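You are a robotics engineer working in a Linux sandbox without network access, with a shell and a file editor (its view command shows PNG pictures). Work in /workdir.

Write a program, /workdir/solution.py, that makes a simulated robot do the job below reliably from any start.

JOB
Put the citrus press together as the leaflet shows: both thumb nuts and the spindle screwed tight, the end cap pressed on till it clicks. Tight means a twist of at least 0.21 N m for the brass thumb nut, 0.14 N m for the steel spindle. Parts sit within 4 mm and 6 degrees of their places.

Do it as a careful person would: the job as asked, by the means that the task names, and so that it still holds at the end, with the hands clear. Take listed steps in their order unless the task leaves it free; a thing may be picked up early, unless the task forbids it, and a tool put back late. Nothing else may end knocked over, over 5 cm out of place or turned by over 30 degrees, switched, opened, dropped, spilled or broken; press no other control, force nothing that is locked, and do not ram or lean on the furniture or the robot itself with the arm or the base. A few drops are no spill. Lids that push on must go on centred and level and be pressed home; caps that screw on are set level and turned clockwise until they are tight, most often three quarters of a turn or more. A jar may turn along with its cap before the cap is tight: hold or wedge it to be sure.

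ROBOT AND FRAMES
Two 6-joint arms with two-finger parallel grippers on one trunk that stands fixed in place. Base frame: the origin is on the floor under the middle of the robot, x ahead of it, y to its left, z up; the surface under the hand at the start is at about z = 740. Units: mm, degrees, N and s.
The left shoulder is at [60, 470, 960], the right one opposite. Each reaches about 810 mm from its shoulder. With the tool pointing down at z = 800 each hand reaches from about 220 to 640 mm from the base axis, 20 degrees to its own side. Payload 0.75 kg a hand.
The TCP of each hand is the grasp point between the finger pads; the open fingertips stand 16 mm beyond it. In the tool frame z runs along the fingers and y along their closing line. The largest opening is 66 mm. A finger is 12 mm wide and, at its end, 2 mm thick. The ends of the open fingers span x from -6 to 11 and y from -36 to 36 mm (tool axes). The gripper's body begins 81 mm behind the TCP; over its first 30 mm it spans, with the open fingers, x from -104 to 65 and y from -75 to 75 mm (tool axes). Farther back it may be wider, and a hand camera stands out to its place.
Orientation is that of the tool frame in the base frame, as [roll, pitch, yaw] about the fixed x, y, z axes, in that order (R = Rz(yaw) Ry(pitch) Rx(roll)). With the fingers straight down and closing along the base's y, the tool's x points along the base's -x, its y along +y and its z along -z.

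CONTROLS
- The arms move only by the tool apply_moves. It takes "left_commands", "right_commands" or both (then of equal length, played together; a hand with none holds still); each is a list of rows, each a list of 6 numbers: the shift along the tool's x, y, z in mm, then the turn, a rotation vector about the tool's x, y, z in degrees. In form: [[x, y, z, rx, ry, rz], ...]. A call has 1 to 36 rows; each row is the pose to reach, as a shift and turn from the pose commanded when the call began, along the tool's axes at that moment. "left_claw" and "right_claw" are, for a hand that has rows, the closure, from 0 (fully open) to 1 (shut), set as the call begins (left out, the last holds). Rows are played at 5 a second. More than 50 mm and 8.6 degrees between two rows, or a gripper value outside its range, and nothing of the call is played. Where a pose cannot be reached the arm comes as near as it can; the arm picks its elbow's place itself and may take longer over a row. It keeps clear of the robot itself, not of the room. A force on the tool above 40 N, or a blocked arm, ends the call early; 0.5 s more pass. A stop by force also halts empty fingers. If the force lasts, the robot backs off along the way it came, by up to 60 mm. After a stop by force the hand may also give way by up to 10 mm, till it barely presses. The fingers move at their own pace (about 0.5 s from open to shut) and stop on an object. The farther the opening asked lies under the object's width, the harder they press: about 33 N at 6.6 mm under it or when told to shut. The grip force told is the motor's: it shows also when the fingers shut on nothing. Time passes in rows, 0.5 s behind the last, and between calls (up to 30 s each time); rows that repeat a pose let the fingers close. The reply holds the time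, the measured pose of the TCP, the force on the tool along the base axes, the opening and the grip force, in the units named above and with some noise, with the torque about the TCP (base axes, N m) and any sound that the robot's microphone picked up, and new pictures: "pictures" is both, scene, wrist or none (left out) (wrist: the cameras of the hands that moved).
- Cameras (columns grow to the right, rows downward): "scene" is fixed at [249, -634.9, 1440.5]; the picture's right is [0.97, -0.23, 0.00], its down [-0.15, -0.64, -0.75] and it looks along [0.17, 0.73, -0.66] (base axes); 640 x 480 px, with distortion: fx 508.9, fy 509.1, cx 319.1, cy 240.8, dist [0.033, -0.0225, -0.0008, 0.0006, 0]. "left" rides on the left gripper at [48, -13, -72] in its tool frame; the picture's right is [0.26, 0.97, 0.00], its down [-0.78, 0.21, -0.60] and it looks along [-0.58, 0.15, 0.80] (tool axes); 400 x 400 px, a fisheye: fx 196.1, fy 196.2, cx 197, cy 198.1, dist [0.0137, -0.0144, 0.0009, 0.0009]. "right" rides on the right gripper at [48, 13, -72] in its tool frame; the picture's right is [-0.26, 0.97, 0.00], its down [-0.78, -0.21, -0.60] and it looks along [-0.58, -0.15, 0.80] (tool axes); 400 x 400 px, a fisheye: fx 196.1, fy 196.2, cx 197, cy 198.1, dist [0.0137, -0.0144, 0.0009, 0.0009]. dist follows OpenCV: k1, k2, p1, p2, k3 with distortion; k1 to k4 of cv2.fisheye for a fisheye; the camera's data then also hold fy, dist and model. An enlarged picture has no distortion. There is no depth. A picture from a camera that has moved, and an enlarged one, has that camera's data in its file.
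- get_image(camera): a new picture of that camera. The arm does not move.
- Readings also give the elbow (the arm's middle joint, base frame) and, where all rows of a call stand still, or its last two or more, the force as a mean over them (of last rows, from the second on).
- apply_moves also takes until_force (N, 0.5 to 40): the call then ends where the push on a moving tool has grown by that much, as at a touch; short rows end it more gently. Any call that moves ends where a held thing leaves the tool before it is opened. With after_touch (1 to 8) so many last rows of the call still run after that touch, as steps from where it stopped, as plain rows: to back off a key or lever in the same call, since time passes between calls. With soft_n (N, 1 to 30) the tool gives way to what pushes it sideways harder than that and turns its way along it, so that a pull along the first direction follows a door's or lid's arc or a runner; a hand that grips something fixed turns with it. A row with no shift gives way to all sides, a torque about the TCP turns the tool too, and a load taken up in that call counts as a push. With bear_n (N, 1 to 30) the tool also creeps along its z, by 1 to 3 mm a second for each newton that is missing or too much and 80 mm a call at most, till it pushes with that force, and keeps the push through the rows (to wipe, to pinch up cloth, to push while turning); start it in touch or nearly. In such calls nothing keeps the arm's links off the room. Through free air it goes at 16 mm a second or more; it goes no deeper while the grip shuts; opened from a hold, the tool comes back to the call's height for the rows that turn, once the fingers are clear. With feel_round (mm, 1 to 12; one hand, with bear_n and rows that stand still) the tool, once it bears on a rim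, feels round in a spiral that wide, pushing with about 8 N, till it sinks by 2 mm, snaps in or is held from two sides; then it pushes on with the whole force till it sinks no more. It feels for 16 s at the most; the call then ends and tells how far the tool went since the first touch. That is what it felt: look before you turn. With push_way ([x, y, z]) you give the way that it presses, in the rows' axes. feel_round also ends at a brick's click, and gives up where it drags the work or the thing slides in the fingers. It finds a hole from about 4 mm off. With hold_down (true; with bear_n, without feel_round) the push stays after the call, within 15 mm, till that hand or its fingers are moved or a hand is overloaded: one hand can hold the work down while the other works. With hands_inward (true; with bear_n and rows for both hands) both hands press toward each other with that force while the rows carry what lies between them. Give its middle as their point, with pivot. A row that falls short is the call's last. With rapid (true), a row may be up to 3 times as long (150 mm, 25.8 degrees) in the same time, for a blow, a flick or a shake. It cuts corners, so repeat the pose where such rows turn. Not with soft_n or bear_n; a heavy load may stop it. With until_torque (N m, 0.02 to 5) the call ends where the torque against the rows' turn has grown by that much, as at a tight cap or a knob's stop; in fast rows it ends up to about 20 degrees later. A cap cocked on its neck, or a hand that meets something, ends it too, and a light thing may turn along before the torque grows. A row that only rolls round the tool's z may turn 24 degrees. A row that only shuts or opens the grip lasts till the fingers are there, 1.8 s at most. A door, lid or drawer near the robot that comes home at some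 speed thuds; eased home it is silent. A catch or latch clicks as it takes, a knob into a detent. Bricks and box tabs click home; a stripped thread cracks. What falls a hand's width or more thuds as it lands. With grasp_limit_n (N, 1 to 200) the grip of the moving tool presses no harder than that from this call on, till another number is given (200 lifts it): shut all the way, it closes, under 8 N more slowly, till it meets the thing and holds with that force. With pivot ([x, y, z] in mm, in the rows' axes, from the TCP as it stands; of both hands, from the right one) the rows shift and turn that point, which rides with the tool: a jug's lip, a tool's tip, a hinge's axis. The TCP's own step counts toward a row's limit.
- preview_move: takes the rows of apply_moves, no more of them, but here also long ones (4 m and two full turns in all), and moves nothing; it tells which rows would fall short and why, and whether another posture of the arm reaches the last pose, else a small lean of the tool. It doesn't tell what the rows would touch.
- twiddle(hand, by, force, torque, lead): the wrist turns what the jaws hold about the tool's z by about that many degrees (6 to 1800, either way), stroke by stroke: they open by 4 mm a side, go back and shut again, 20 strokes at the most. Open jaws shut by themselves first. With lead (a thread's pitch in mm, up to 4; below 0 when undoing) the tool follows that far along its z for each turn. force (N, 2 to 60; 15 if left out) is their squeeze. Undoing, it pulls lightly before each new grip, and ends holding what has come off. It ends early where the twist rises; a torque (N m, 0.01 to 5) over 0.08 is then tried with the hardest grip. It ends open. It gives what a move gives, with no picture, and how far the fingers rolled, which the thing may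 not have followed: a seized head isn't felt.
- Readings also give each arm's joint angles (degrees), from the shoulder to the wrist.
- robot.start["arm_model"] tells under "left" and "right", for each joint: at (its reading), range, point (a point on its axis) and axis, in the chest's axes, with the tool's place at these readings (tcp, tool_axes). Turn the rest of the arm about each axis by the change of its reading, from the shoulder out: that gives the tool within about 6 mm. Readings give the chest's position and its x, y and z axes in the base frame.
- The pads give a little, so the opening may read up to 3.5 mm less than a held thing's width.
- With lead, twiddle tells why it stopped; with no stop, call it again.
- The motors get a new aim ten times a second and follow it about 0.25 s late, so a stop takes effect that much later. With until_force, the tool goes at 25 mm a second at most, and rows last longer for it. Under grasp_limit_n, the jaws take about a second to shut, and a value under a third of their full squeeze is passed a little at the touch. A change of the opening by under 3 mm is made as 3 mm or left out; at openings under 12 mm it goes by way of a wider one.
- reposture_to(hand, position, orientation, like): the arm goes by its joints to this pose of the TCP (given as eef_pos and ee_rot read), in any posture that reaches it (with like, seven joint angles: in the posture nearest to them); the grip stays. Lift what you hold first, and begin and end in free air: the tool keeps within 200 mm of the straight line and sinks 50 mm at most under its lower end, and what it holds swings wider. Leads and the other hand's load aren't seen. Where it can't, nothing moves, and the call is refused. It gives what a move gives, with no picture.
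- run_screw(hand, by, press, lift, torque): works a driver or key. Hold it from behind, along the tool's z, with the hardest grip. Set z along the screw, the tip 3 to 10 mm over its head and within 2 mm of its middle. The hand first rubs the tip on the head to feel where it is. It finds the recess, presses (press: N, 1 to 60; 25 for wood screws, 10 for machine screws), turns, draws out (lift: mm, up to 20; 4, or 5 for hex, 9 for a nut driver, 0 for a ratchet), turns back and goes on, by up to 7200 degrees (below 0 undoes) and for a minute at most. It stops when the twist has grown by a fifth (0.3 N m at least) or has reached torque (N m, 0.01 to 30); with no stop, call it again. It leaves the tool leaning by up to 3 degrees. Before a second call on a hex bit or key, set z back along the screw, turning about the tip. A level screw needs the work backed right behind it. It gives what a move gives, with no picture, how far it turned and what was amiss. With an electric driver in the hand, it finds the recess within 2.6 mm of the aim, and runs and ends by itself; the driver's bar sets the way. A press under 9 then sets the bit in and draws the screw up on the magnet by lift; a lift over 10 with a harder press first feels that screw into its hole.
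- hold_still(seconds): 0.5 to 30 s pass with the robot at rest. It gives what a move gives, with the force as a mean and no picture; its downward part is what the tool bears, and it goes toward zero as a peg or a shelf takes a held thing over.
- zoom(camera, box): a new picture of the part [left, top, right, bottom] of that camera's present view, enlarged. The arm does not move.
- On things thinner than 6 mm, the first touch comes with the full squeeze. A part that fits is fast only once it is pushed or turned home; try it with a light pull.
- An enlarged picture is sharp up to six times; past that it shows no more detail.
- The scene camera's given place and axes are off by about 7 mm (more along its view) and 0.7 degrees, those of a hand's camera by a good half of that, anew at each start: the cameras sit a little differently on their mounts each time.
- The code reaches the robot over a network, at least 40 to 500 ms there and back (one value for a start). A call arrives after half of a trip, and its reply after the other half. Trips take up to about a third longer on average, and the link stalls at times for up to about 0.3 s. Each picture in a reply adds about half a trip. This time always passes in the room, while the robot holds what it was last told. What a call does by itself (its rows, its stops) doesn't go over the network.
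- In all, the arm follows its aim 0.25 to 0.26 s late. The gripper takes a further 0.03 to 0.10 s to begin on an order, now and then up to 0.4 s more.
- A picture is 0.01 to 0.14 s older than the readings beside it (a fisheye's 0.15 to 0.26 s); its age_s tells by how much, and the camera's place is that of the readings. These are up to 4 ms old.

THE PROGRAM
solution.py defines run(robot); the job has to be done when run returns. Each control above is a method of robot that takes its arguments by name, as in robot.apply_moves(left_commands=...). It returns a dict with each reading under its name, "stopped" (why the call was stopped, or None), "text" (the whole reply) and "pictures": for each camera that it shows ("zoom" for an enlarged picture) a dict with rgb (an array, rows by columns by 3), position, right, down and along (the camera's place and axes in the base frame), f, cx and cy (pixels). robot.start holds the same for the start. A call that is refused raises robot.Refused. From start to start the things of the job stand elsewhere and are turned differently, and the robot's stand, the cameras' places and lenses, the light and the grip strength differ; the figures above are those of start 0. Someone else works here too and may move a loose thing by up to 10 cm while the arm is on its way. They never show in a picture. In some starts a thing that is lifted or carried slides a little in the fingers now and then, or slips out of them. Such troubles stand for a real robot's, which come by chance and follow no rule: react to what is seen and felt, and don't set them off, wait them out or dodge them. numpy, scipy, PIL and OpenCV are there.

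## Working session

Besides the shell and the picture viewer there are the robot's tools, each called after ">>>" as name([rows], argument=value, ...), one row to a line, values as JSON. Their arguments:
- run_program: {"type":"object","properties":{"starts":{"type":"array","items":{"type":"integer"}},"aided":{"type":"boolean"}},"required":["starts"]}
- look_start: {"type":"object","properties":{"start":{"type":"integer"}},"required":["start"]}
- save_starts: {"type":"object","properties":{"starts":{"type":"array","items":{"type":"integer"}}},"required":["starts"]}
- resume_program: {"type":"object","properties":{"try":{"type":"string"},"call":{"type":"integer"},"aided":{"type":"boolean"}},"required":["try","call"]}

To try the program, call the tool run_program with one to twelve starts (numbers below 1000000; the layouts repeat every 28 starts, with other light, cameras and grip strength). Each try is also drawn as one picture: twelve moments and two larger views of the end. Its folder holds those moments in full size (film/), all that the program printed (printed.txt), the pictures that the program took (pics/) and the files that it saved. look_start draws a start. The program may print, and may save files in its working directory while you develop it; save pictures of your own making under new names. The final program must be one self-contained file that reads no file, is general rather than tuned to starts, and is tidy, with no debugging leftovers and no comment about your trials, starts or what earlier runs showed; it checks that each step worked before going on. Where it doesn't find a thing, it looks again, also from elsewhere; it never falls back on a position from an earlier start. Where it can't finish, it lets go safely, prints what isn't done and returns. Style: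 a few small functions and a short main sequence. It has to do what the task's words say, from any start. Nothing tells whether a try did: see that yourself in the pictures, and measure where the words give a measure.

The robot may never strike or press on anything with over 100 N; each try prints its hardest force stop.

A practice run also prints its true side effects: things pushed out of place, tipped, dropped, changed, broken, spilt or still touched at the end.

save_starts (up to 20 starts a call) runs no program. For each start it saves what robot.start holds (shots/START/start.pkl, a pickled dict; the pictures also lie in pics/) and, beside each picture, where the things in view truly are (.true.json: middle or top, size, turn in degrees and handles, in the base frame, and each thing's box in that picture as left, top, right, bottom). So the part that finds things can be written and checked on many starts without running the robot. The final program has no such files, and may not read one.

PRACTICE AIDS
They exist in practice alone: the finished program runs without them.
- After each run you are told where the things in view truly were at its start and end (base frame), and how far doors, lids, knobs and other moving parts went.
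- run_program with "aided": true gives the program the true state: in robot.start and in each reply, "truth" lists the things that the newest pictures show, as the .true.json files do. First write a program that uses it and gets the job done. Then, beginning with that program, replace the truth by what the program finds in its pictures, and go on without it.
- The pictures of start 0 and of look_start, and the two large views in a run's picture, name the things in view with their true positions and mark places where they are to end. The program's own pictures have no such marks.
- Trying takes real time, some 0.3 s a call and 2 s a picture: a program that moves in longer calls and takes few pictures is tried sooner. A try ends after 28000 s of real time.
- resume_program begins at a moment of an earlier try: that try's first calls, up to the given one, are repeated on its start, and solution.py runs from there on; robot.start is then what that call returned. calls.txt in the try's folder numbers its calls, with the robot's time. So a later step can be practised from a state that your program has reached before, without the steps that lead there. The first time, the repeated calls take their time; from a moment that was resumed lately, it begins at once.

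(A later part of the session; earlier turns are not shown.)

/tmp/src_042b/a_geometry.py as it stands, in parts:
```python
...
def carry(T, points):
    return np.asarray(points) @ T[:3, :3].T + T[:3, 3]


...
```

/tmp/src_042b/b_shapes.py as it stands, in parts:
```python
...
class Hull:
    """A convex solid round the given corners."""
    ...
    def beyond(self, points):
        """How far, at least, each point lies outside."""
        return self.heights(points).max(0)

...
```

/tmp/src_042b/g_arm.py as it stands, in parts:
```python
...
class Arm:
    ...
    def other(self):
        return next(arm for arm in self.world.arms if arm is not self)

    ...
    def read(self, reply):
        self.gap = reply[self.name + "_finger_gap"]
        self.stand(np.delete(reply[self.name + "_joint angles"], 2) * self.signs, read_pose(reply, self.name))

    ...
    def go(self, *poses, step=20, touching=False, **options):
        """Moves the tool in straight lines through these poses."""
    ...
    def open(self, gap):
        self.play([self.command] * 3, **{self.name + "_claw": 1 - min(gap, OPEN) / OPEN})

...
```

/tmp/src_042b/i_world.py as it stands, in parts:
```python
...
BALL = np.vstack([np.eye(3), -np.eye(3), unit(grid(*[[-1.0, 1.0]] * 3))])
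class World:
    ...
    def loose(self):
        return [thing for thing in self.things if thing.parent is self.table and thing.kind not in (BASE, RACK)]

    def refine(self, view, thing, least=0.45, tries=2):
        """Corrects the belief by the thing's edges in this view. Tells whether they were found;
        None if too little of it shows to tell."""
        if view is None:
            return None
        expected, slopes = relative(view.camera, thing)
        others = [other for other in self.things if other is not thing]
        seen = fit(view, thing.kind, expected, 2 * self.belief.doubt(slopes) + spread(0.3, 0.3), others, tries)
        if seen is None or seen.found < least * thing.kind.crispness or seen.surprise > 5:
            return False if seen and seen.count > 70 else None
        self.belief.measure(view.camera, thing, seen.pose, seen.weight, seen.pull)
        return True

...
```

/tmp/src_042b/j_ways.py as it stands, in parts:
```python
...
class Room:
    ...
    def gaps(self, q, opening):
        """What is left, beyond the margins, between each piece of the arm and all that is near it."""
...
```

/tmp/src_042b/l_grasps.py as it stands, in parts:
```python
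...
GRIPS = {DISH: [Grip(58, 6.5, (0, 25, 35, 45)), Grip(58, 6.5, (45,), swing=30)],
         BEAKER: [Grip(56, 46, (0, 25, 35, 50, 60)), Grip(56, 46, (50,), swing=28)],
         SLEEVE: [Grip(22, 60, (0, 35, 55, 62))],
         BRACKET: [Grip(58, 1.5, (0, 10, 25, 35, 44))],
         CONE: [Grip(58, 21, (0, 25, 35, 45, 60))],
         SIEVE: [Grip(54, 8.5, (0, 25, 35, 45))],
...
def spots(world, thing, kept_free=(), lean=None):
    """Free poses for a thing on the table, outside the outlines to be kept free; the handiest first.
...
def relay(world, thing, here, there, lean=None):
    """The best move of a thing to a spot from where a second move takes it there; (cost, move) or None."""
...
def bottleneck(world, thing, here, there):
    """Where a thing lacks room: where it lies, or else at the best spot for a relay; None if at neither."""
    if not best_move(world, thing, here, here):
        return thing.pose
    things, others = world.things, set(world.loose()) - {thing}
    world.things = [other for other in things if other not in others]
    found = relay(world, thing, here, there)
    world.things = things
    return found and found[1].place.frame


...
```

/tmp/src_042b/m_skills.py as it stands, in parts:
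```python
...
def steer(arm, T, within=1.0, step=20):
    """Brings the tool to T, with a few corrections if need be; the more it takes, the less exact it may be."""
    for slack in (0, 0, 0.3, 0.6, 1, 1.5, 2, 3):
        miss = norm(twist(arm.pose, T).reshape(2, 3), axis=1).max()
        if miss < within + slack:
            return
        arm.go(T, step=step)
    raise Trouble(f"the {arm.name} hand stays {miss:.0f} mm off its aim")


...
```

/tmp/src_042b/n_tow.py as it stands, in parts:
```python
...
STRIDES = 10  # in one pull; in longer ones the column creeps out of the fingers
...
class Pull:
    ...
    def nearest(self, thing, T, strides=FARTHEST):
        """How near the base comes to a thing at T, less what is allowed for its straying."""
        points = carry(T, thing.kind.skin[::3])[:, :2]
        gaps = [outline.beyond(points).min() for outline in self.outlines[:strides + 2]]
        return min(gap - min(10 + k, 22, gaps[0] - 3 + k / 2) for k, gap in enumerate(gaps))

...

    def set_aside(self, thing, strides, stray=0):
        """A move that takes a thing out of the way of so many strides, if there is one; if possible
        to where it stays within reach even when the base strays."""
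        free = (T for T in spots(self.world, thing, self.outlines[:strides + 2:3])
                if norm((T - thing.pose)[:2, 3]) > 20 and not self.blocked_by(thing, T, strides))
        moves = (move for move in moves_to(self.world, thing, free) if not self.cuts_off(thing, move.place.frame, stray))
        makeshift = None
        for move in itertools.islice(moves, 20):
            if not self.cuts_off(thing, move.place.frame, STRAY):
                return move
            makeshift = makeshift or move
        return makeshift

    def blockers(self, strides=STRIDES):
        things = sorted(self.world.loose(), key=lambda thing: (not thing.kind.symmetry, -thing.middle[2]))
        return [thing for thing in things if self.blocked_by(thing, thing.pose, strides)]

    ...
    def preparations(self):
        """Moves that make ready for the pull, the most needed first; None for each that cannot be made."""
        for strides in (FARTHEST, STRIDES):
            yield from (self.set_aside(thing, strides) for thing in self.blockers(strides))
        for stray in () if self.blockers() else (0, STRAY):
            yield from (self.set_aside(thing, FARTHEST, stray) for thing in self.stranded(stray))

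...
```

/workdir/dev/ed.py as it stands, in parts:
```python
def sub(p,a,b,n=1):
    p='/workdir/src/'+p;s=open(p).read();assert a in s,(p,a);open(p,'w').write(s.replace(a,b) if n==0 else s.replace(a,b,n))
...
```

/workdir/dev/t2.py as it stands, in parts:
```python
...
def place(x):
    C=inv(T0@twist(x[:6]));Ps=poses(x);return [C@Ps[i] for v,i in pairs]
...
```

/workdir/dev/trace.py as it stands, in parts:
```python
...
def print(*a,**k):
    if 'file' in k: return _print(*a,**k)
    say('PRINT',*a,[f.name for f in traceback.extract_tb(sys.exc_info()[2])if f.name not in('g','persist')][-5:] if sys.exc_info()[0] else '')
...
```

```bash
cd /workdir; cat > /tmp/e5.py <<'EOF'
exec(open('dev/ed.py').read())
sub('n_tow.py',"return min(gap - min(10 + k, 22, gaps[0] - 3 + k / 2) for k, gap in enumerate(gaps))","return min(gap - min(10 + k, 22, gaps[0] - 3 + k / 2) for k, gap in enumerate(gaps)) + 7 * self.world.leeway")
sub('m_skills.py','''    for slack in (0, 0, 0.3, 0.6, 1, 1.5, 2, 3):
''','''    for count, slack in enumerate((0, 0, 0.3, 0.6, 1, 1.5, 2, 3)):
''')
sub('m_skills.py','''            return
        arm.go(T, step=step)
''','''            return
        if count > 1 and miss > 12:
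            break
        arm.go(T, step=step)
''')
EOF
python3 /tmp/e5.py; sed -i 's/RNG=np.random.default_rng(1)/RNG=np.random.default_rng(int(os.environ.get("SEED",1)))/' /tmp/d65.py
(SEED=2 timeout 570 python3 /tmp/d65.py 041_start51 > /tmp/d1.txt 2>&1 & SEED=3 timeout 570 python3 /tmp/d65.py 042_start79 > /tmp/d2.txt 2>&1; wait); cut -c1-330 /tmp/d1.txt /tmp/d2.txt
```

```text
start base [ 551. -113.] -17 reame(353,-384) handw(381,-184) sleev(779,-397) brack(511,135,91) rack(551,-322,0) bridg(372,241,49) cap(444,31) dish(644,37) cone(359,-246) nut(416,135) nut(614,116) plate(674,220,157) sieve(360,18) beake(488,285) sleev(522,2) sprin(346,-78) sprin(563,-454) spind(488,-488)
[[290.0, -476.0], [290.0, 325.0], [680.0, -476.0], [680.0, 325.0]]
  make_way l -58.0 118 33 end [377. 138.] ['bridg', 'sleev', 'cap', 'sieve', 'nut', 'brack', 'dish'] -> True [] ['brack'] 27 s
  make_way l -58.0 118 23 end [377. 138.] ['sleev'] -> False ['brack'] ['brack'] 3 s
  make_way l -58.0 111 34 end [403. 161.] ['bridg', 'sleev', 'cap', 'sieve', 'nut', 'brack', 'dish'] -> True [] ['brack'] 26 s
  make_way l -58.0 111 24 end [403. 161.] [] -> False ['brack'] ['brack'] 2 s
  make_way l -58.0 97 38 end [463. 215.] ['bridg', 'sleev', 'beake', 'cap', 'nut', 'brack', 'nut'] -> True [] ['brack'] 30 s
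  make_way l -58.0 97 28 end [463. 215.] [] -> False ['brack'] ['brack'] 2 s
  make_way l -58.0 104 36 end [431. 189.] ['bridg', 'sleev', 'cap', 'sieve', 'nut'] -> False ['brack'] ['brack', 'beake'] 20 s
  make_way r -58.0 118 33 end [377. 138.] ['bridg', 'sleev', 'cap', 'sieve', 'nut', 'brack', 'dish'] -> True [] ['brack'] 27 s
  make_way r -58.0 118 23 end [377. 138.] [] -> False ['brack'] ['brack'] 1 s
  make_way r -58.0 111 34 end [403. 161.] ['bridg', 'sleev', 'cap', 'sieve', 'nut'] -> False ['brack'] ['brack'] 17 s
  make_way r -58.0 97 38 end [463. 215.] ['bridg', 'sleev', 'beake', 'cap', 'nut', 'brack', 'nut'] -> True [] ['brack'] 31 s
  make_way r -58.0 97 28 end [463. 215.] [] -> False ['brack'] ['brack'] 2 s
  make_way r 58.0 132 40 end [353. 102.] ['bridg', 'sleev', 'sprin', 'cap', 'sieve', 'nut'] -> True [] ['brack', 'sieve'] 20 s
  make_way r -58.0 104 36 end [431. 189.] ['bridg', 'sleev', 'cap', 'sieve', 'nut', 'brack'] -> True [] ['brack', 'beake'] 31 s
  make_way r -58.0 104 26 end [431. 189.] ['beake'] -> False ['brack'] ['brack'] 5 s
bridg:l [570. 225.]
sleev:l [345. 285.]
sleev:l [390. 300.]
cap:l [315. 255.]
sieve:l [435. 240.]
nut:l [330. -15.]
brack:l [465. 165.]
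dish:l [555.  75.]
  make_way l -58.0 118 33 end [377. 138.] ['bridg', 'sleev', 'sleev', 'cap', 'sieve', 'nut', 'brack', 'dish'] -> True [] ['brack'] 30 s
TOWl[377. 138.] base [488. -36.] -40 reame(353,-384) handw(381,-184) sleev(779,-397) brack(464,164,45) rack(551,-322,0) bridg(570,224,90) cap(314,255) dish(555,74) cone(359,-246) nut(331,-15) nut(614,116) plate(674,220,157) sieve(435,239) beake(488,285) sleev(392,301) sprin(346,-78) sprin(563,-454) spind(488,-488)
  make_way l -58.0 118 22 end [377. 138.] [] -> False ['brack'] ['brack'] 2 s
  make_way l -58.0 111 22 end [396. 146.] ['sieve', 'dish'] -> False ['brack'] ['brack'] 6 s
  make_way l -58.0 104 23 end [413. 161.] ['sleev', 'sieve', 'dish'] -> False ['brack'] ['brack'] 9 s
  make_way l -58.0 97 25 end [430. 184.] ['sleev', 'beake', 'dish', 'dish'] -> False ['brack'] ['brack', 'sieve'] 20 s
  make_way l -58.0 90 27 end [453. 204.] ['sleev', 'beake', 'dish'] -> False ['brack'] ['brack', 'sieve', 'dish'] 14 s
  make_way r -58.0 118 22 end [377. 138.] [] -> False ['brack'] ['brack'] 1 s
  make_way r 58.0 118 22 end [376. 103.] ['nut', 'dish'] -> False ['brack'] ['brack'] 8 s
  make_way r 58.0 111 23 end [399. 110.] ['nut', 'dish'] -> False ['brack'] ['brack'] 8 s
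  make_way r -58.0 111 22 end [396. 146.] ['sieve', 'dish'] -> False ['brack'] ['brack'] 6 s
  make_way r -58.0 104 23 end [413. 161.] ['sieve', 'dish'] -> False ['brack'] ['brack'] 6 s
  make_way r -58.0 97 25 end [430. 184.] ['beake', 'dish', 'dish'] -> False ['brack'] ['brack', 'sieve'] 17 s
  make_way r -58.0 90 27 end [453. 204.] ['sleev', 'beake', 'dish'] -> False ['brack'] ['brack', 'sieve', 'dish'] 14 s
  make_way l -58.0 118 22 end [377. 138.] [] -> False ['brack'] ['brack'] 1 s
  make_way l -58.0 111 22 end [396. 146.] ['sieve'] -> False ['brack'] ['brack'] 4 s
  make_way l -58.0 104 23 end [413. 161.] ['sleev', 'sieve', 'dish'] -> False ['brack'] ['brack'] 9 s
  make_way l -58.0 97 25 end [430. 184.] ['sleev', 'beake', 'dish', 'sieve', 'dish'] -> False ['brack'] ['brack'] 22 s
  make_way l -58.0 90 27 end [453. 204.] ['sleev', 'beake', 'sieve', 'sieve', 'dish', 'brack', 'nut', 'plate'] -> True [] ['brack'] 31 s
  make_way l -58.0 90 17 end [453. 204.] [] -> False ['brack'] ['brack'] 2 s
  make_way r -58.0 118 22 end [377. 138.] [] -> False ['brack'] ['brack'] 1 s
  make_way r 58.0 118 22 end [376. 103.] ['dish'] -> False ['brack'] ['brack'] 4 s
  make_way r 58.0 111 23 end [399. 110.] ['dish'] -> False ['brack'] ['brack'] 4 s
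  make_way r -58.0 111 22 end [396. 146.] ['sieve'] -> False ['brack'] ['brack'] 4 s
  make_way r -58.0 104 23 end [413. 161.] ['sieve', 'dish'] -> False ['brack'] ['brack'] 7 s
  make_way r -58.0 97 25 end [430. 184.] ['beake', 'dish', 'sieve', 'dish'] -> False ['brack'] ['brack'] 19 s
  make_way r -58.0 90 27 end [453. 204.] ['sleev', 'beake', 'sieve', 'sieve', 'dish', 'brack', 'nut', 'plate'] -> True [] ['brack'] 30 s
start base [ 550. -114.] -17 sleev(522,2) brack(509,135,91) reame(352,-385) handw(380,-184) rack(550,-323,0) bridg(371,240,49) cap(443,31) nut(613,115) cone(357,-247) sleev(778,-398) dish(643,36) nut(415,135) sieve(359,18) beake(487,285) plate(673,220,157) sprin(345,-78) sprin(562,-455) spind(487,-489)
[[287.0, -473.0], [287.0, 325.0], [680.0, -473.0], [680.0, 325.0]]
  make_way l -58.0 118 33 end [377. 138.] ['bridg', 'sleev', 'cap', 'sieve', 'nut', 'brack', 'dish'] -> True [] ['brack'] 30 s
  make_way l -58.0 118 23 end [377. 138.] ['sleev', 'brack'] -> True [] ['brack'] 12 s
  make_way l -58.0 118 13 end [377. 138.] ['brack'] -> True [] [] 10 s
bridg:l [570. 225.]
sleev:l [345. 285.]
cap:l [405. 300.]
sieve:r [ 330. -135.]
nut:l [315. -15.]
brack:l [450. 195.]
dish:l [510. 135.]
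  make_way l -58.0 118 33 end [377. 138.] ['bridg', 'sleev', 'cap', 'sieve', 'nut', 'brack', 'dish'] -> True [] ['brack'] 29 s
TOWl[377. 138.] base [492. -41.] -38 sleev(345,284) brack(450,194,14) reame(352,-385) handw(380,-184) rack(550,-323,0) bridg(572,221,90) cap(404,299) nut(613,115) cone(357,-247) sleev(778,-398) dish(509,134) nut(313,-11) sieve(327,-135) beake(487,285) plate(673,220,157) sprin(345,-78) sprin(562,-455) spind(487,-489)
  make_way l -58.0 118 22 end [380. 132.] ['sleev', 'brack'] -> True [] ['brack'] 12 s
  make_way l -58.0 118 12 end [380. 132.] ['brack'] -> True [] [] 11 s
sleev:l [315.  45.]
brack:l [435. 210.]
  make_way l -58.0 118 22 end [380. 132.] ['sleev', 'brack'] -> True [] ['brack'] 12 s
TOWl[380. 132.] base [431.  44.] -48 sleev(316,44) brack(435,211,0) reame(352,-385) handw(380,-184) rack(550,-323,0) bridg(572,221,90) cap(404,299) nut(613,115) cone(357,-247) sleev(778,-398) dish(509,134) nut(313,-11) sieve(327,-135) beake(487,285) plate(673,220,157) sprin(345,-78) sprin(562,-455) spind(487,-489)
  make_way l -58.0 119 12 end [372. 136.] ['brack'] -> True [] [] 11 s
brack:l [600.  15.]
  make_way l -58.0 119 12 end [372. 136.] ['brack'] -> True [] [] 11 s
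TOWl[372. 136.] base [380. 128.] -55 sleev(316,44) brack(602,14,-60) reame(352,-385) handw(380,-184) rack(550,-323,0) bridg(572,221,90) cap(404,299) nut(613,115) cone(357,-247) sleev(778,-398) dish(509,134) nut(313,-11) sieve(327,-135) beake(487,285) plate(673,220,157) sprin(345,-78) sprin(562,-455) spind(487,-489)
```

```bash
cd /workdir; sed -n '/^class Hull/,/^def /p' src/b_shapes.py src/a_geometry.py | head -40; cat > /tmp/e6.py <<'EOF'
exec(open('dev/ed.py').read())
sub('i_world.py','''    def refine(self, view''','''    @contextlib.contextmanager
    def without(self, gone):
        """For planning as if these things were not there."""
        things, self.things = self.things, [thing for thing in self.things if thing not in gone]
        yield
        self.things = things

    def refine(self, view''')
sub('l_grasps.py','''    things, others = world.things, set(world.loose()) - {thing}
    world.things = [other for other in things if other not in others]
    found = relay(world, thing, here, there)
    world.things = things
''','''    with world.without(set(world.loose()) - {thing}):
        found = relay(world, thing, here, there)
''')
t='n_tow.py'
sub(t,"def set_aside(self, thing, strides, stray=0):","def set_aside(self, thing, strides, stray=0, kept_free=()):")
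sub(t,"spots(self.world, thing, self.outlines[:strides + 2:3])","spots(self.world, thing, [*self.outlines[:strides + 2:3], *kept_free])")
sub(t,'''    def blockers(self''','''    def make_room(self, thing):
        """Moves that take smaller things off a spot where this one would be out of the way."""
        small = [other for other in self.world.loose() if other.kind.radius < thing.kind.radius / 2]
        with self.world.without(small):
            move = self.set_aside(thing, STRIDES)
        if move:
            spot = Hull(np.vstack([carry(move.place.frame, thing.kind.bounds.corners) + 12 * way for way in BALL])[:, :2])
            yield from (self.set_aside(other, STRIDES, 0, [spot]) for other in small
                        if spot.beyond(carry(other.pose, other.kind.skin)[:, :2]).min() < 8)

    def blockers(self''')
sub(t,'''        for stray in () if self.blockers()''','''        for thing in self.blockers():
            yield from self.make_room(thing)
        for stray in () if self.blockers()''')
EOF
python3 /tmp/e6.py; python3 -c "
exec(open('/workdir/dev/lib.py').read())
for k in GRIPS: print(k.name,round(k.radius),k.bounds.corners.shape)"
(SEED=2 timeout 540 python3 /tmp/d65.py 041_start51 > /tmp/d1.txt 2>&1 & SEED=1 timeout 540 python3 /tmp/d65.py 041_start44 > /tmp/d2.txt 2>&1; wait); cut -c1-170 /tmp/d1.txt /tmp/d2.txt
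```

```text
class Hull:
    """A convex solid round the given corners."""

    def __init__(self, corners):
        self.corners = np.array(corners, float)
        self.planes = np.unique(ConvexHull(self.corners).equations.round(5), axis=0)
        self.middle = (self.corners.min(0) + self.corners.max(0)) / 2
        self.radius = norm(self.corners - self.middle, axis=1).max()

    def skin(self):
        return np.vstack([np.linspace(a, b, int(norm(a - b) / 20) + 2)
                          for a, b in itertools.combinations(self.corners, 2)])

    def heights(self, points):
        """How far the points lie over each face."""
        return self.planes[:, :-1] @ np.atleast_2d(points).T + self.planes[:, -1:]

    def beyond(self, points):
        """How far, at least, each point lies outside."""
        return self.heights(points).max(0)

    def hides(self, points, eye):
        near, far = self.heights(points), self.heights(eye)
        crossing = near / np.where(abs(near - far) < 1e-9, 1e-9, near - far)
        enters = np.where(near > 0, np.where(far > 0, 2, crossing), 0).max(0)
        leaves = np.where((far > 0) & (near <= 0), crossing, 1).min(0)
        return (enters < leaves) & (far.max() > 3)


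def box(xs, ys, zs):
drip dish 29 (8, 3)
beaker 28 (8, 3)
sleeve 11 (8, 3)
bracket 81 (8, 3)
juice cone 29 (8, 3)
pip sieve 27 (8, 3)
reamer 19 (8, 3)
spring 10 (8, 3)
press plate 77 (8, 3)
bridge 77 (8, 3)
thumb nut 15 (8, 3)
spindle 13 (8, 3)
handwheel 27 (8, 3)
end cap 10 (8, 3)
base 101 (8, 3)
start base [ 551. -113.] -17 reame(353,-384) handw(381,-184) sleev(779,-397) brack(511,135,91) rack(551,-322,0) bridg(372,241,49) cap(444,31) dish(644,37) cone(359,-246) 
[[290.0, -476.0], [290.0, 325.0], [680.0, -476.0], [680.0, 325.0]]
  make_way l -58.0 118 33 end [377. 138.] ['bridg', 'sleev', 'cap', 'sieve', 'nut', 'brack', 'dish'] -> True [] ['brack'] 31 s
  make_way l -58.0 118 23 end [377. 138.] ['sleev', 'cap', 'sieve', 'beake', 'brack'] -> True [] [] 33 s
bridg:l [570. 225.]
sleev:l [345. 285.]
sleev:l [390. 300.]
cap:l [315. 255.]
sieve:l [435. 240.]
nut:l [330. -15.]
brack:l [465. 165.]
dish:l [555.  75.]
  make_way l -58.0 118 33 end [377. 138.] ['bridg', 'sleev', 'sleev', 'cap', 'sieve', 'nut', 'brack', 'dish'] -> True [] ['brack'] 30 s
TOWl[377. 138.] base [488. -36.] -40 reame(353,-384) handw(381,-184) sleev(779,-397) brack(464,164,45) rack(551,-322,0) bridg(570,224,90) cap(314,255) dish(555,74) cone(3
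  make_way l -58.0 118 22 end [377. 138.] ['sieve', 'brack'] -> True [] ['brack'] 16 s
  make_way l -58.0 118 12 end [377. 138.] ['sleev', 'cap', 'cap', 'beake', 'brack'] -> True [] [] 25 s
sieve:l [ 390. -105.]
brack:l [435. 210.]
  make_way l -58.0 118 22 end [377. 138.] ['sieve', 'brack'] -> True [] ['brack'] 16 s
TOWl[377. 138.] base [436.  54.] -55 reame(353,-384) handw(381,-184) sleev(779,-397) brack(435,210,-15) rack(551,-322,0) bridg(570,224,90) cap(314,255) dish(555,74) cone(
  make_way l 58.0 141 11 end [371. 123.] ['beake', 'brack'] -> True [] [] 13 s
beake:l [ 510. -120.]
brack:l [465. 225.]
  make_way l 58.0 141 11 end [371. 123.] ['beake', 'brack'] -> True [] [] 12 s
TOWl[371. 123.] base [366. 130.] -68 reame(353,-384) handw(381,-184) sleev(779,-397) brack(466,225,-45) rack(551,-322,0) bridg(570,224,90) cap(314,255) dish(555,74) cone(
start base [463. -33.] -90 sleev(569,-84) brack(534,223,89) reame(345,-364) rack(507,-268,0) sleev(364,24) handw(339,-88) cap(320,148) bridg(284,259,87) dish(628,289) nut
[[242.0, -422.0], [242.0, 382.0], [680.0, -422.0], [680.0, 382.0]]
  make_way l -58.0 110 21 end [409. 157.] ['plate', 'sleev'] -> True [] [] 12 s
plate:l [405. 315.]
sleev:l [270.  75.]
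  make_way l -58.0 110 21 end [409. 157.] ['plate', 'sleev'] -> True [] [] 12 s
TOWl[409. 157.] base [437.  68.] -79 sleev(569,-84) brack(534,223,89) reame(345,-364) rack(507,-268,0) sleev(270,73) handw(339,-88) cap(320,148) bridg(284,259,87) dish(62
  make_way l 58.0 128 9 end [404. 132.] [] -> True [] [] 9 s
  make_way l 58.0 128 9 end [404. 132.] [] -> True [] [] 9 s
TOWl[404. 132.] base [401. 137.] -93 sleev(569,-84) brack(534,223,89) reame(345,-364) rack(507,-268,0) sleev(270,73) handw(339,-88) cap(320,148) bridg(284,259,87) dish(62
```

```bash
cd /workdir; rm -rf /tmp/src_043; cp -r src /tmp/src_043; ALL=$(ls -d runs/04[012]_start*/ck_survey.pkl runs/038_start*/ck_survey.pkl | sed 's#runs/##; s#/ck.*##' | sort -r)
A=$(echo "$ALL" | awk 'NR%2'); B=$(echo "$ALL" | awk 'NR%2==0')
SRC=/tmp/src_043 SEED=5 nohup python3 dev/dry.py $A > /tmp/dA.txt 2>&1 &
SRC=/tmp/src_043 SEED=5 nohup python3 dev/dry.py $B > /tmp/dB.txt 2>&1 &
cat src/a_geometry.py src/c_parts.py; sed -n 30,140p src/b_shapes.py
```

```text
"""Put the citrus press together.

Every part has a shape model whose edges are fitted to the pictures. One Kalman filter
holds the parts' poses together with the errors of the joints and cameras, so each look
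also calibrates the robot. Grasps and ways are checked against the same models.
Units are mm and degrees; a pose is a 4 x 4 matrix; a twist is a shift and a rotation
vector along a pose's own axes.
"""
import contextlib
import copy
import functools
import itertools
import operator
import re
from collections import namedtuple

import cv2
import numpy as np
from scipy.ndimage import maximum_filter
from scipy.spatial import ConvexHull
from scipy.spatial.transform import Rotation

TABLE = 740.0
UP = np.array([0.0, 0.0, 1.0])


class Trouble(Exception):
    """A step did not work."""


class Refusal(Trouble):
    """The robot refused a call, and nothing moved."""


class FellShort(Trouble):
    """An arm could not follow its rows."""


# ---------------------------------------------------------------- geometry

norm, first = np.linalg.norm, operator.itemgetter(0)


def unit(v):
    return v / np.maximum(norm(v, axis=-1, keepdims=True), 1e-9)


def pose(shift=(0, 0, 0), turn=(0, 0, 0)):
    T = np.eye(4)
    T[:3, :3] = cv2.Rodrigues(np.radians(np.asarray(turn, float)))[0]
    T[:3, 3] = shift
    return T


def about(axis, angle):
    """A turn about the x, y or z axis."""
    i, j = {"x": (1, 2), "y": (2, 0), "z": (0, 1)}[axis]
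    T = np.eye(4)
    T[i, i] = T[j, j] = np.cos(np.radians(angle))
    T[j, i] = np.sin(np.radians(angle))
    T[i, j] = -T[j, i]
    return T


def shift(x=0, y=0, z=0):
    T = np.eye(4)
    T[:3, 3] = x, y, z
    return T


def inv(T):
    out = np.eye(4)
    out[:3, :3] = T[:3, :3].T
    out[:3, 3] = -T[:3, 3] @ T[:3, :3]
    return out


def carry(T, points):
    return np.asarray(points) @ T[:3, :3].T + T[:3, 3]


def twist(A, B):
    """The twist that takes pose A to pose B."""
    D = inv(A) @ B
    return np.r_[D[:3, 3], np.degrees(Rotation.from_matrix(D[:3, :3]).as_rotvec())]


def moved(T, by):
    return T @ pose(by[:3], by[3:])


def transfer(T):
    """Maps a frame's twist to that of a frame fixed to it at T."""
    R = T[:3, :3].T
    return np.block([[R, np.radians(R @ np.cross(np.eye(3), T[:3, 3]).T)], [np.zeros((3, 3)), R]])


def angle(a, b):
    return np.degrees(np.arccos(np.clip(unit(a) @ unit(b), -1, 1)))


def heading(v):
    return np.degrees(np.arctan2(v[1], v[0]))


def leaning(place, yaw=0, tilt=0, spin=0):
    """A tool pose whose fingers lean from straight down toward the heading yaw."""
    return shift(*place) @ about("z", yaw) @ about("y", 180 - tilt) @ about("z", spin)


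def pointing(place, target, spin=0):
    way = np.subtract(target, place)
    return leaning(place, heading(way), angle(way, -UP), spin)


def spread(mm, degrees):
    """Covariance of a twist; each argument is one number or three."""
    return np.diag(np.r_[np.broadcast_to(mm, 3), np.broadcast_to(degrees, 3)] ** 2.0)


def grid(*axes):
    return np.stack(np.meshgrid(*axes, indexing="ij"), -1).reshape(-1, len(axes))


def ramp(x, zero, one):
    return np.clip((x - zero) / (one - zero), 0, 1)


# ---------------------------------------------------------------- the parts

COLUMN = 58.0  # from the base's middle to each column
TIP = 235.0  # height of the columns
RACK_HOLES = [(-30, y, 11.8, 5) for y in (-81, -27, 27, 81)] + [(50, 50, 22.8, 5), (50, -50, 6.3, 5)]


class Kind:
    """Shape and colour of a part. Its origin is the middle of its underside as assembled."""

    def __init__(self, name, colour, solids, count=1, symmetry=0, reversible=False, crispness=1.0, roughness=0.25):
        self.name, self.colour, self.solids, self.count = name, colour, solids, count
        self.symmetry = symmetry  # the turn after which it looks the same; 0 for a round part
        self.reversible = reversible  # whether it is the same upside down
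        self.crispness = crispness  # how much of the modelled edges shows in pictures
        self.roughness = roughness  # how far its outline strays from the model
        self.skin = np.vstack([solid.skin(5) for solid in solids])
        self.outlines = [skin[ConvexHull(skin).vertices] for skin in (solid.skin(8) for solid in solids)]
        low, high = self.skin.min(0), self.skin.max(0)
        self.bounds = box(*np.c_[low, high])
        self.height, self.radius = high[2], norm(self.skin[:, :2], axis=1).max()

    def rests(self):
        """The poses in which it may lie on z = 0, its middle over the origin; the upright one first."""
        if self.symmetry:
            return [np.eye(4)]
        outline = np.vstack([self.solids[0].outline * [sign, 1] for sign in (1, -1)])
        hull, centre, rests = ConvexHull(outline), [0, self.skin[:, 2].mean()], [np.eye(4)]
        for (a, b), (nr, nz, offset) in zip(outline[hull.simplices], hull.equations):
            steady = norm(a - b) > -0.45 * (centre[1] * nz + offset) and 0 < (centre - a) @ (b - a) < (b - a) @ (b - a)
            if steady and nr > -1e-6 and -0.99 < nz < 1.01 - 0.1 * self.reversible:
                T = shift(z=-offset) @ about("y", 90 + heading((nr, nz)))
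                rests.append(shift(-carry(T, self.bounds.middle)[0]) @ T)
        return sorted(rests, key=lambda T: -T[2, 2])

    def at_rest(self, T):
        """The pose of rest on the table that is nearly T; None if there is none."""
        middle = carry(T, self.bounds.middle)
        for rest in self.rests:
            off, height = angle(T[:3, 2], UP) - angle(rest[:3, 2], UP), TABLE + carry(rest, self.bounds.middle)[2]
            if abs(off) < 5 and abs(middle[2] - height) < 2:
                return pose((*middle[:2], height), off * unit(np.cross(T[:3, 2], UP))) @ shift(*-middle) @ T
        return None

    def holds(self, points):
        return np.any([solid.holds(points) for solid in self.solids], 0)

    def hides(self, points, eye):
        hidden = self.bounds.hides(points, eye)
        hidden[hidden] = np.any([solid.hides(points[hidden], eye) for solid in self.solids], 0)
        return hidden

    def edges(self, eye, step):
        rows = np.vstack([solid.edges(eye, step) for solid in self.solids])
        return rows[~np.any([solid.hides(rows[:, :3], eye) for solid in self.solids], 0)]


def bar(width, height, hole, middle_hole=None):
    holes = [(-COLUMN, 0, hole, 0), (COLUMN, 0, hole, 0)]
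    return Slab(152, width, height, holes + ([(0, 0, middle_hole, 0)] if middle_hole else []))


def column(x):
    return Lathe([(0, 20), (6, 20), (6, 206.5), (4, 206.5), (4, 234), (3, TIP), (0, TIP)], x)


BASE = Kind("base", "red", [Slab(170, 110, 20, [(0, 0, 29.8, 15)]), column(-COLUMN), column(COLUMN)], symmetry=180)
RACK = Kind("rack", "pine", [Slab(200, 210, 35, RACK_HOLES)], symmetry=360)
DISH = Kind("drip dish", "black", [Lathe([(0, 0), (29, 0), (29, 14), (25.4, 14), (25.4, 3), (0, 3)])])
BEAKER = Kind("beaker", "steel", [Lathe([(0, 0), (22.5, 0), (28, 60), (26.6, 60), (21.2, 2), (0, 2)])])
SLEEVE = Kind("sleeve", "black", [tube(6.6, 11, 85)], count=2, reversible=True)
BRACKET = Kind("bracket", "red", [bar(58, 8, 6.8, 22.2)], symmetry=180)
CONE = Kind("juice cone", "steel", [
    Lathe([(4, 0), (7, 0), (20, 19.5), (29, 19.5), (29, 29), (19.3, 29), (18.3, 28), (18.3, 21)])])
SIEVE = Kind("pip sieve", "brass", [
    Lathe([(0, 0), (17, 0), (17, 7), (27, 7), (27, 16), (15.6, 16), (15.6, 9), (0, 9)])])
REAMER = Kind("reamer", "white", [Lathe([
    (0, 0), (13.8, 0), (13.8, 7.4), (18.8, 7.4), (18.8, 11), (18, 19), (13.9, 26), (9.9, 31.7), (3.5, 35.3), (0, 35.3)])],
    roughness=0.5)
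SPRING = Kind("spring", "steel", [tube(8, 9.8, 55)], count=2, reversible=True, crispness=0.7)
PLATE = Kind("press plate", "steel", [
    bar(30, 8, 6.8), Lathe([(0, 0), (28, 0), (28, 4), (27, 10), (20, 16.5), (11, 21), (0, 22)])], symmetry=180, crispness=0.75)
BRIDGE = Kind("bridge", "red", [bar(30, 14, 4.5, 5.5)], symmetry=180)
NUT = Kind("thumb nut", "brass", [Lathe([(4.2, 0), (7.7, 0), (7.7, 5.5), (14.7, 5.5), (14.7, 15), (4.2, 15)])], count=2, roughness=0.35)
SPINDLE = Kind("spindle", "steel", [
    Lathe([(0, 0), (4.8, 0), (4.8, 27.5), (13, 27.5), (13, 42.5), (12, 43.5), (5, 43.5), (5, 65), (3, 67), (0, 67)])],
    crispness=0.65)
WHEEL = Kind("handwheel", "black", [
    Lathe([(6.2, 0), (24, 0), (27.4, 2), (27.4, 10), (24, 12), (6.2, 12)])], reversible=True, roughness=0.55)
CAP = Kind("end cap", "red", [Lathe([(5, 0), (10, 0), (10, 13), (7, 17), (0, 17), (0, 12), (5, 12)])])
LOOSE = [RACK, BRACKET, BRIDGE, PLATE, WHEEL, DISH, SIEVE, BEAKER, CONE, REAMER, SLEEVE, NUT, CAP, SPRING, SPINDLE]


    """A turned solid: a closed (radius, height) outline about an upright axis at x."""

    def __init__(self, outline, x=0):
        self.x, self.outline = x, np.array(outline, float)
        self.sides = np.roll(self.outline, -1, 0) - self.outline
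        self.normals = unit(self.sides[:, ::-1] * [1, -1])
        self.sharp = (self.normals * np.roll(self.normals, 1, 0)).sum(1) < 0.82
        self.bottom = self.outline[:, 1].min() - 1
        cells = (self.outline - [0, self.bottom]) * 4
        section = np.zeros(cells.max(0)[::-1].astype(int) + 5, np.uint8)
        cv2.fillPoly(section, [np.int32(np.round(cells * 16))], 1, shift=4)
        self.section = cv2.erode(section, np.ones((3, 3))) > 0

    def holds(self, points):
        rows, columns = self.section.shape
        r = np.hypot(points[..., 0] - self.x, points[..., 1]) * 4 + 0.5
        z = (points[..., 2] - self.bottom) * 4 + 0.5
        return self.section[np.clip(z, 0, rows - 1).astype(int), np.minimum(r, columns - 1).astype(int)]

    def skin(self, step):
        spots = [corner + share * side for corner, side in zip(self.outline, self.sides)
                 for share in np.arange(0, 0.99, 1 / np.ceil(norm(side) / step))]
        return np.vstack([circle(self.x, r, z, step)[:, :3] for r, z in spots])

    def edges(self, eye, step):
        eye = eye - [self.x, 0, 0]
        far, rows = np.hypot(*eye[:2]), []
        for k, ((r, z), (dr, dz), (nr, nz)) in enumerate(zip(self.outline, self.sides, self.normals)):
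            if r > 0:
                ring = circle(self.x, r, z, step)
                outward = ring[:, 4] * eye[0] - ring[:, 3] * eye[1] - r
                one, other = (n[0] * outward + n[1] * (eye[2] - z) > 0 for n in self.normals[[k - 1, k]])
                rows.append(ring[one | other if self.sharp[k] else one ^ other])
            grazing = nr * r - nz * (eye[2] - z)
            if abs(grazing) < nr * far:
                for a in np.radians(heading(eye)) + np.array([-1, 1]) * np.arccos(grazing / (nr * far)):
                    c, s = np.cos(a), np.sin(a)
                    start = np.array([self.x + r * c, r * s, z])
                    rows.append(segment(start, start + [dr * c, dr * s, dz], step))
        return np.vstack(rows)


def tube(inner, outer, length):
    return Lathe([(inner, 0), (outer, 0), (outer, length), (inner, length)])


class Slab(Solid):
    """A block lying on z = 0, with holes (x, y, radius, height of the floor)."""

    def __init__(self, length, width, height, holes):
        self.size, self.holes = np.array([length / 2, width / 2, height]), holes

    def holds(self, points):
        x, y, z = np.moveaxis(points, -1, 0)
        inside = (abs(x) < self.size[0] - 0.2) & (abs(y) < self.size[1] - 0.2)
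        inside &= (z > 0.2) & (z < self.size[2] - 0.2)
        for hx, hy, radius, floor in self.holes:
            inside &= (np.hypot(x - hx, y - hy) > radius + 0.2) | (z < floor - 0.2)
        return inside

    def skin(self, step):
        low = self.size * [-1, -1, 0]
        points = grid(*[np.linspace(a, b, int((b - a) / step) + 2) for a, b in zip(low, self.size)])
        points = points[((points == low) | (points == self.size)).any(1)]
        return points[self.holds(np.clip(points, low + 1, self.size - 1))]

    def edges(self, eye, step):
        corners = grid([-1, 1], [-1, 1], [0, 1]) * self.size
        rows = [segment(a, b, step) for a, b in itertools.combinations(corners, 2) if (a != b).sum() == 1]
        rows += [circle(x, r, z, step / 1.5, y) for x, y, r, floor in self.holes for z in (floor, self.size[2])]
        return np.vstack(rows)


class Hull:
    """A convex solid round the given corners."""

    def __init__(self, corners):
        self.corners = np.array(corners, float)
        self.planes = np.unique(ConvexHull(self.corners).equations.round(5), axis=0)
        self.middle = (self.corners.min(0) + self.corners.max(0)) / 2
        self.radius = norm(self.corners - self.middle, axis=1).max()

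    def skin(self):
        return np.vstack([np.linspace(a, b, int(norm(a - b) / 20) + 2)
                          for a, b in itertools.combinations(self.corners, 2)])

    def heights(self, points):
        """How far the points lie over each face."""
        return self.planes[:, :-1] @ np.atleast_2d(points).T + self.planes[:, -1:]

    def beyond(self, points):
        """How far, at least, each point lies outside."""
        return self.heights(points).max(0)

    def hides(self, points, eye):
        near, far = self.heights(points), self.heights(eye)
        crossing = near / np.where(abs(near - far) < 1e-9, 1e-9, near - far)
        enters = np.where(near > 0, np.where(far > 0, 2, crossing), 0).max(0)
        leaves = np.where((far > 0) & (near <= 0), crossing, 1).min(0)
        return (enters < leaves) & (far.max() > 3)


def box(xs, ys, zs):
    return Hull(grid(xs, ys, zs))
```

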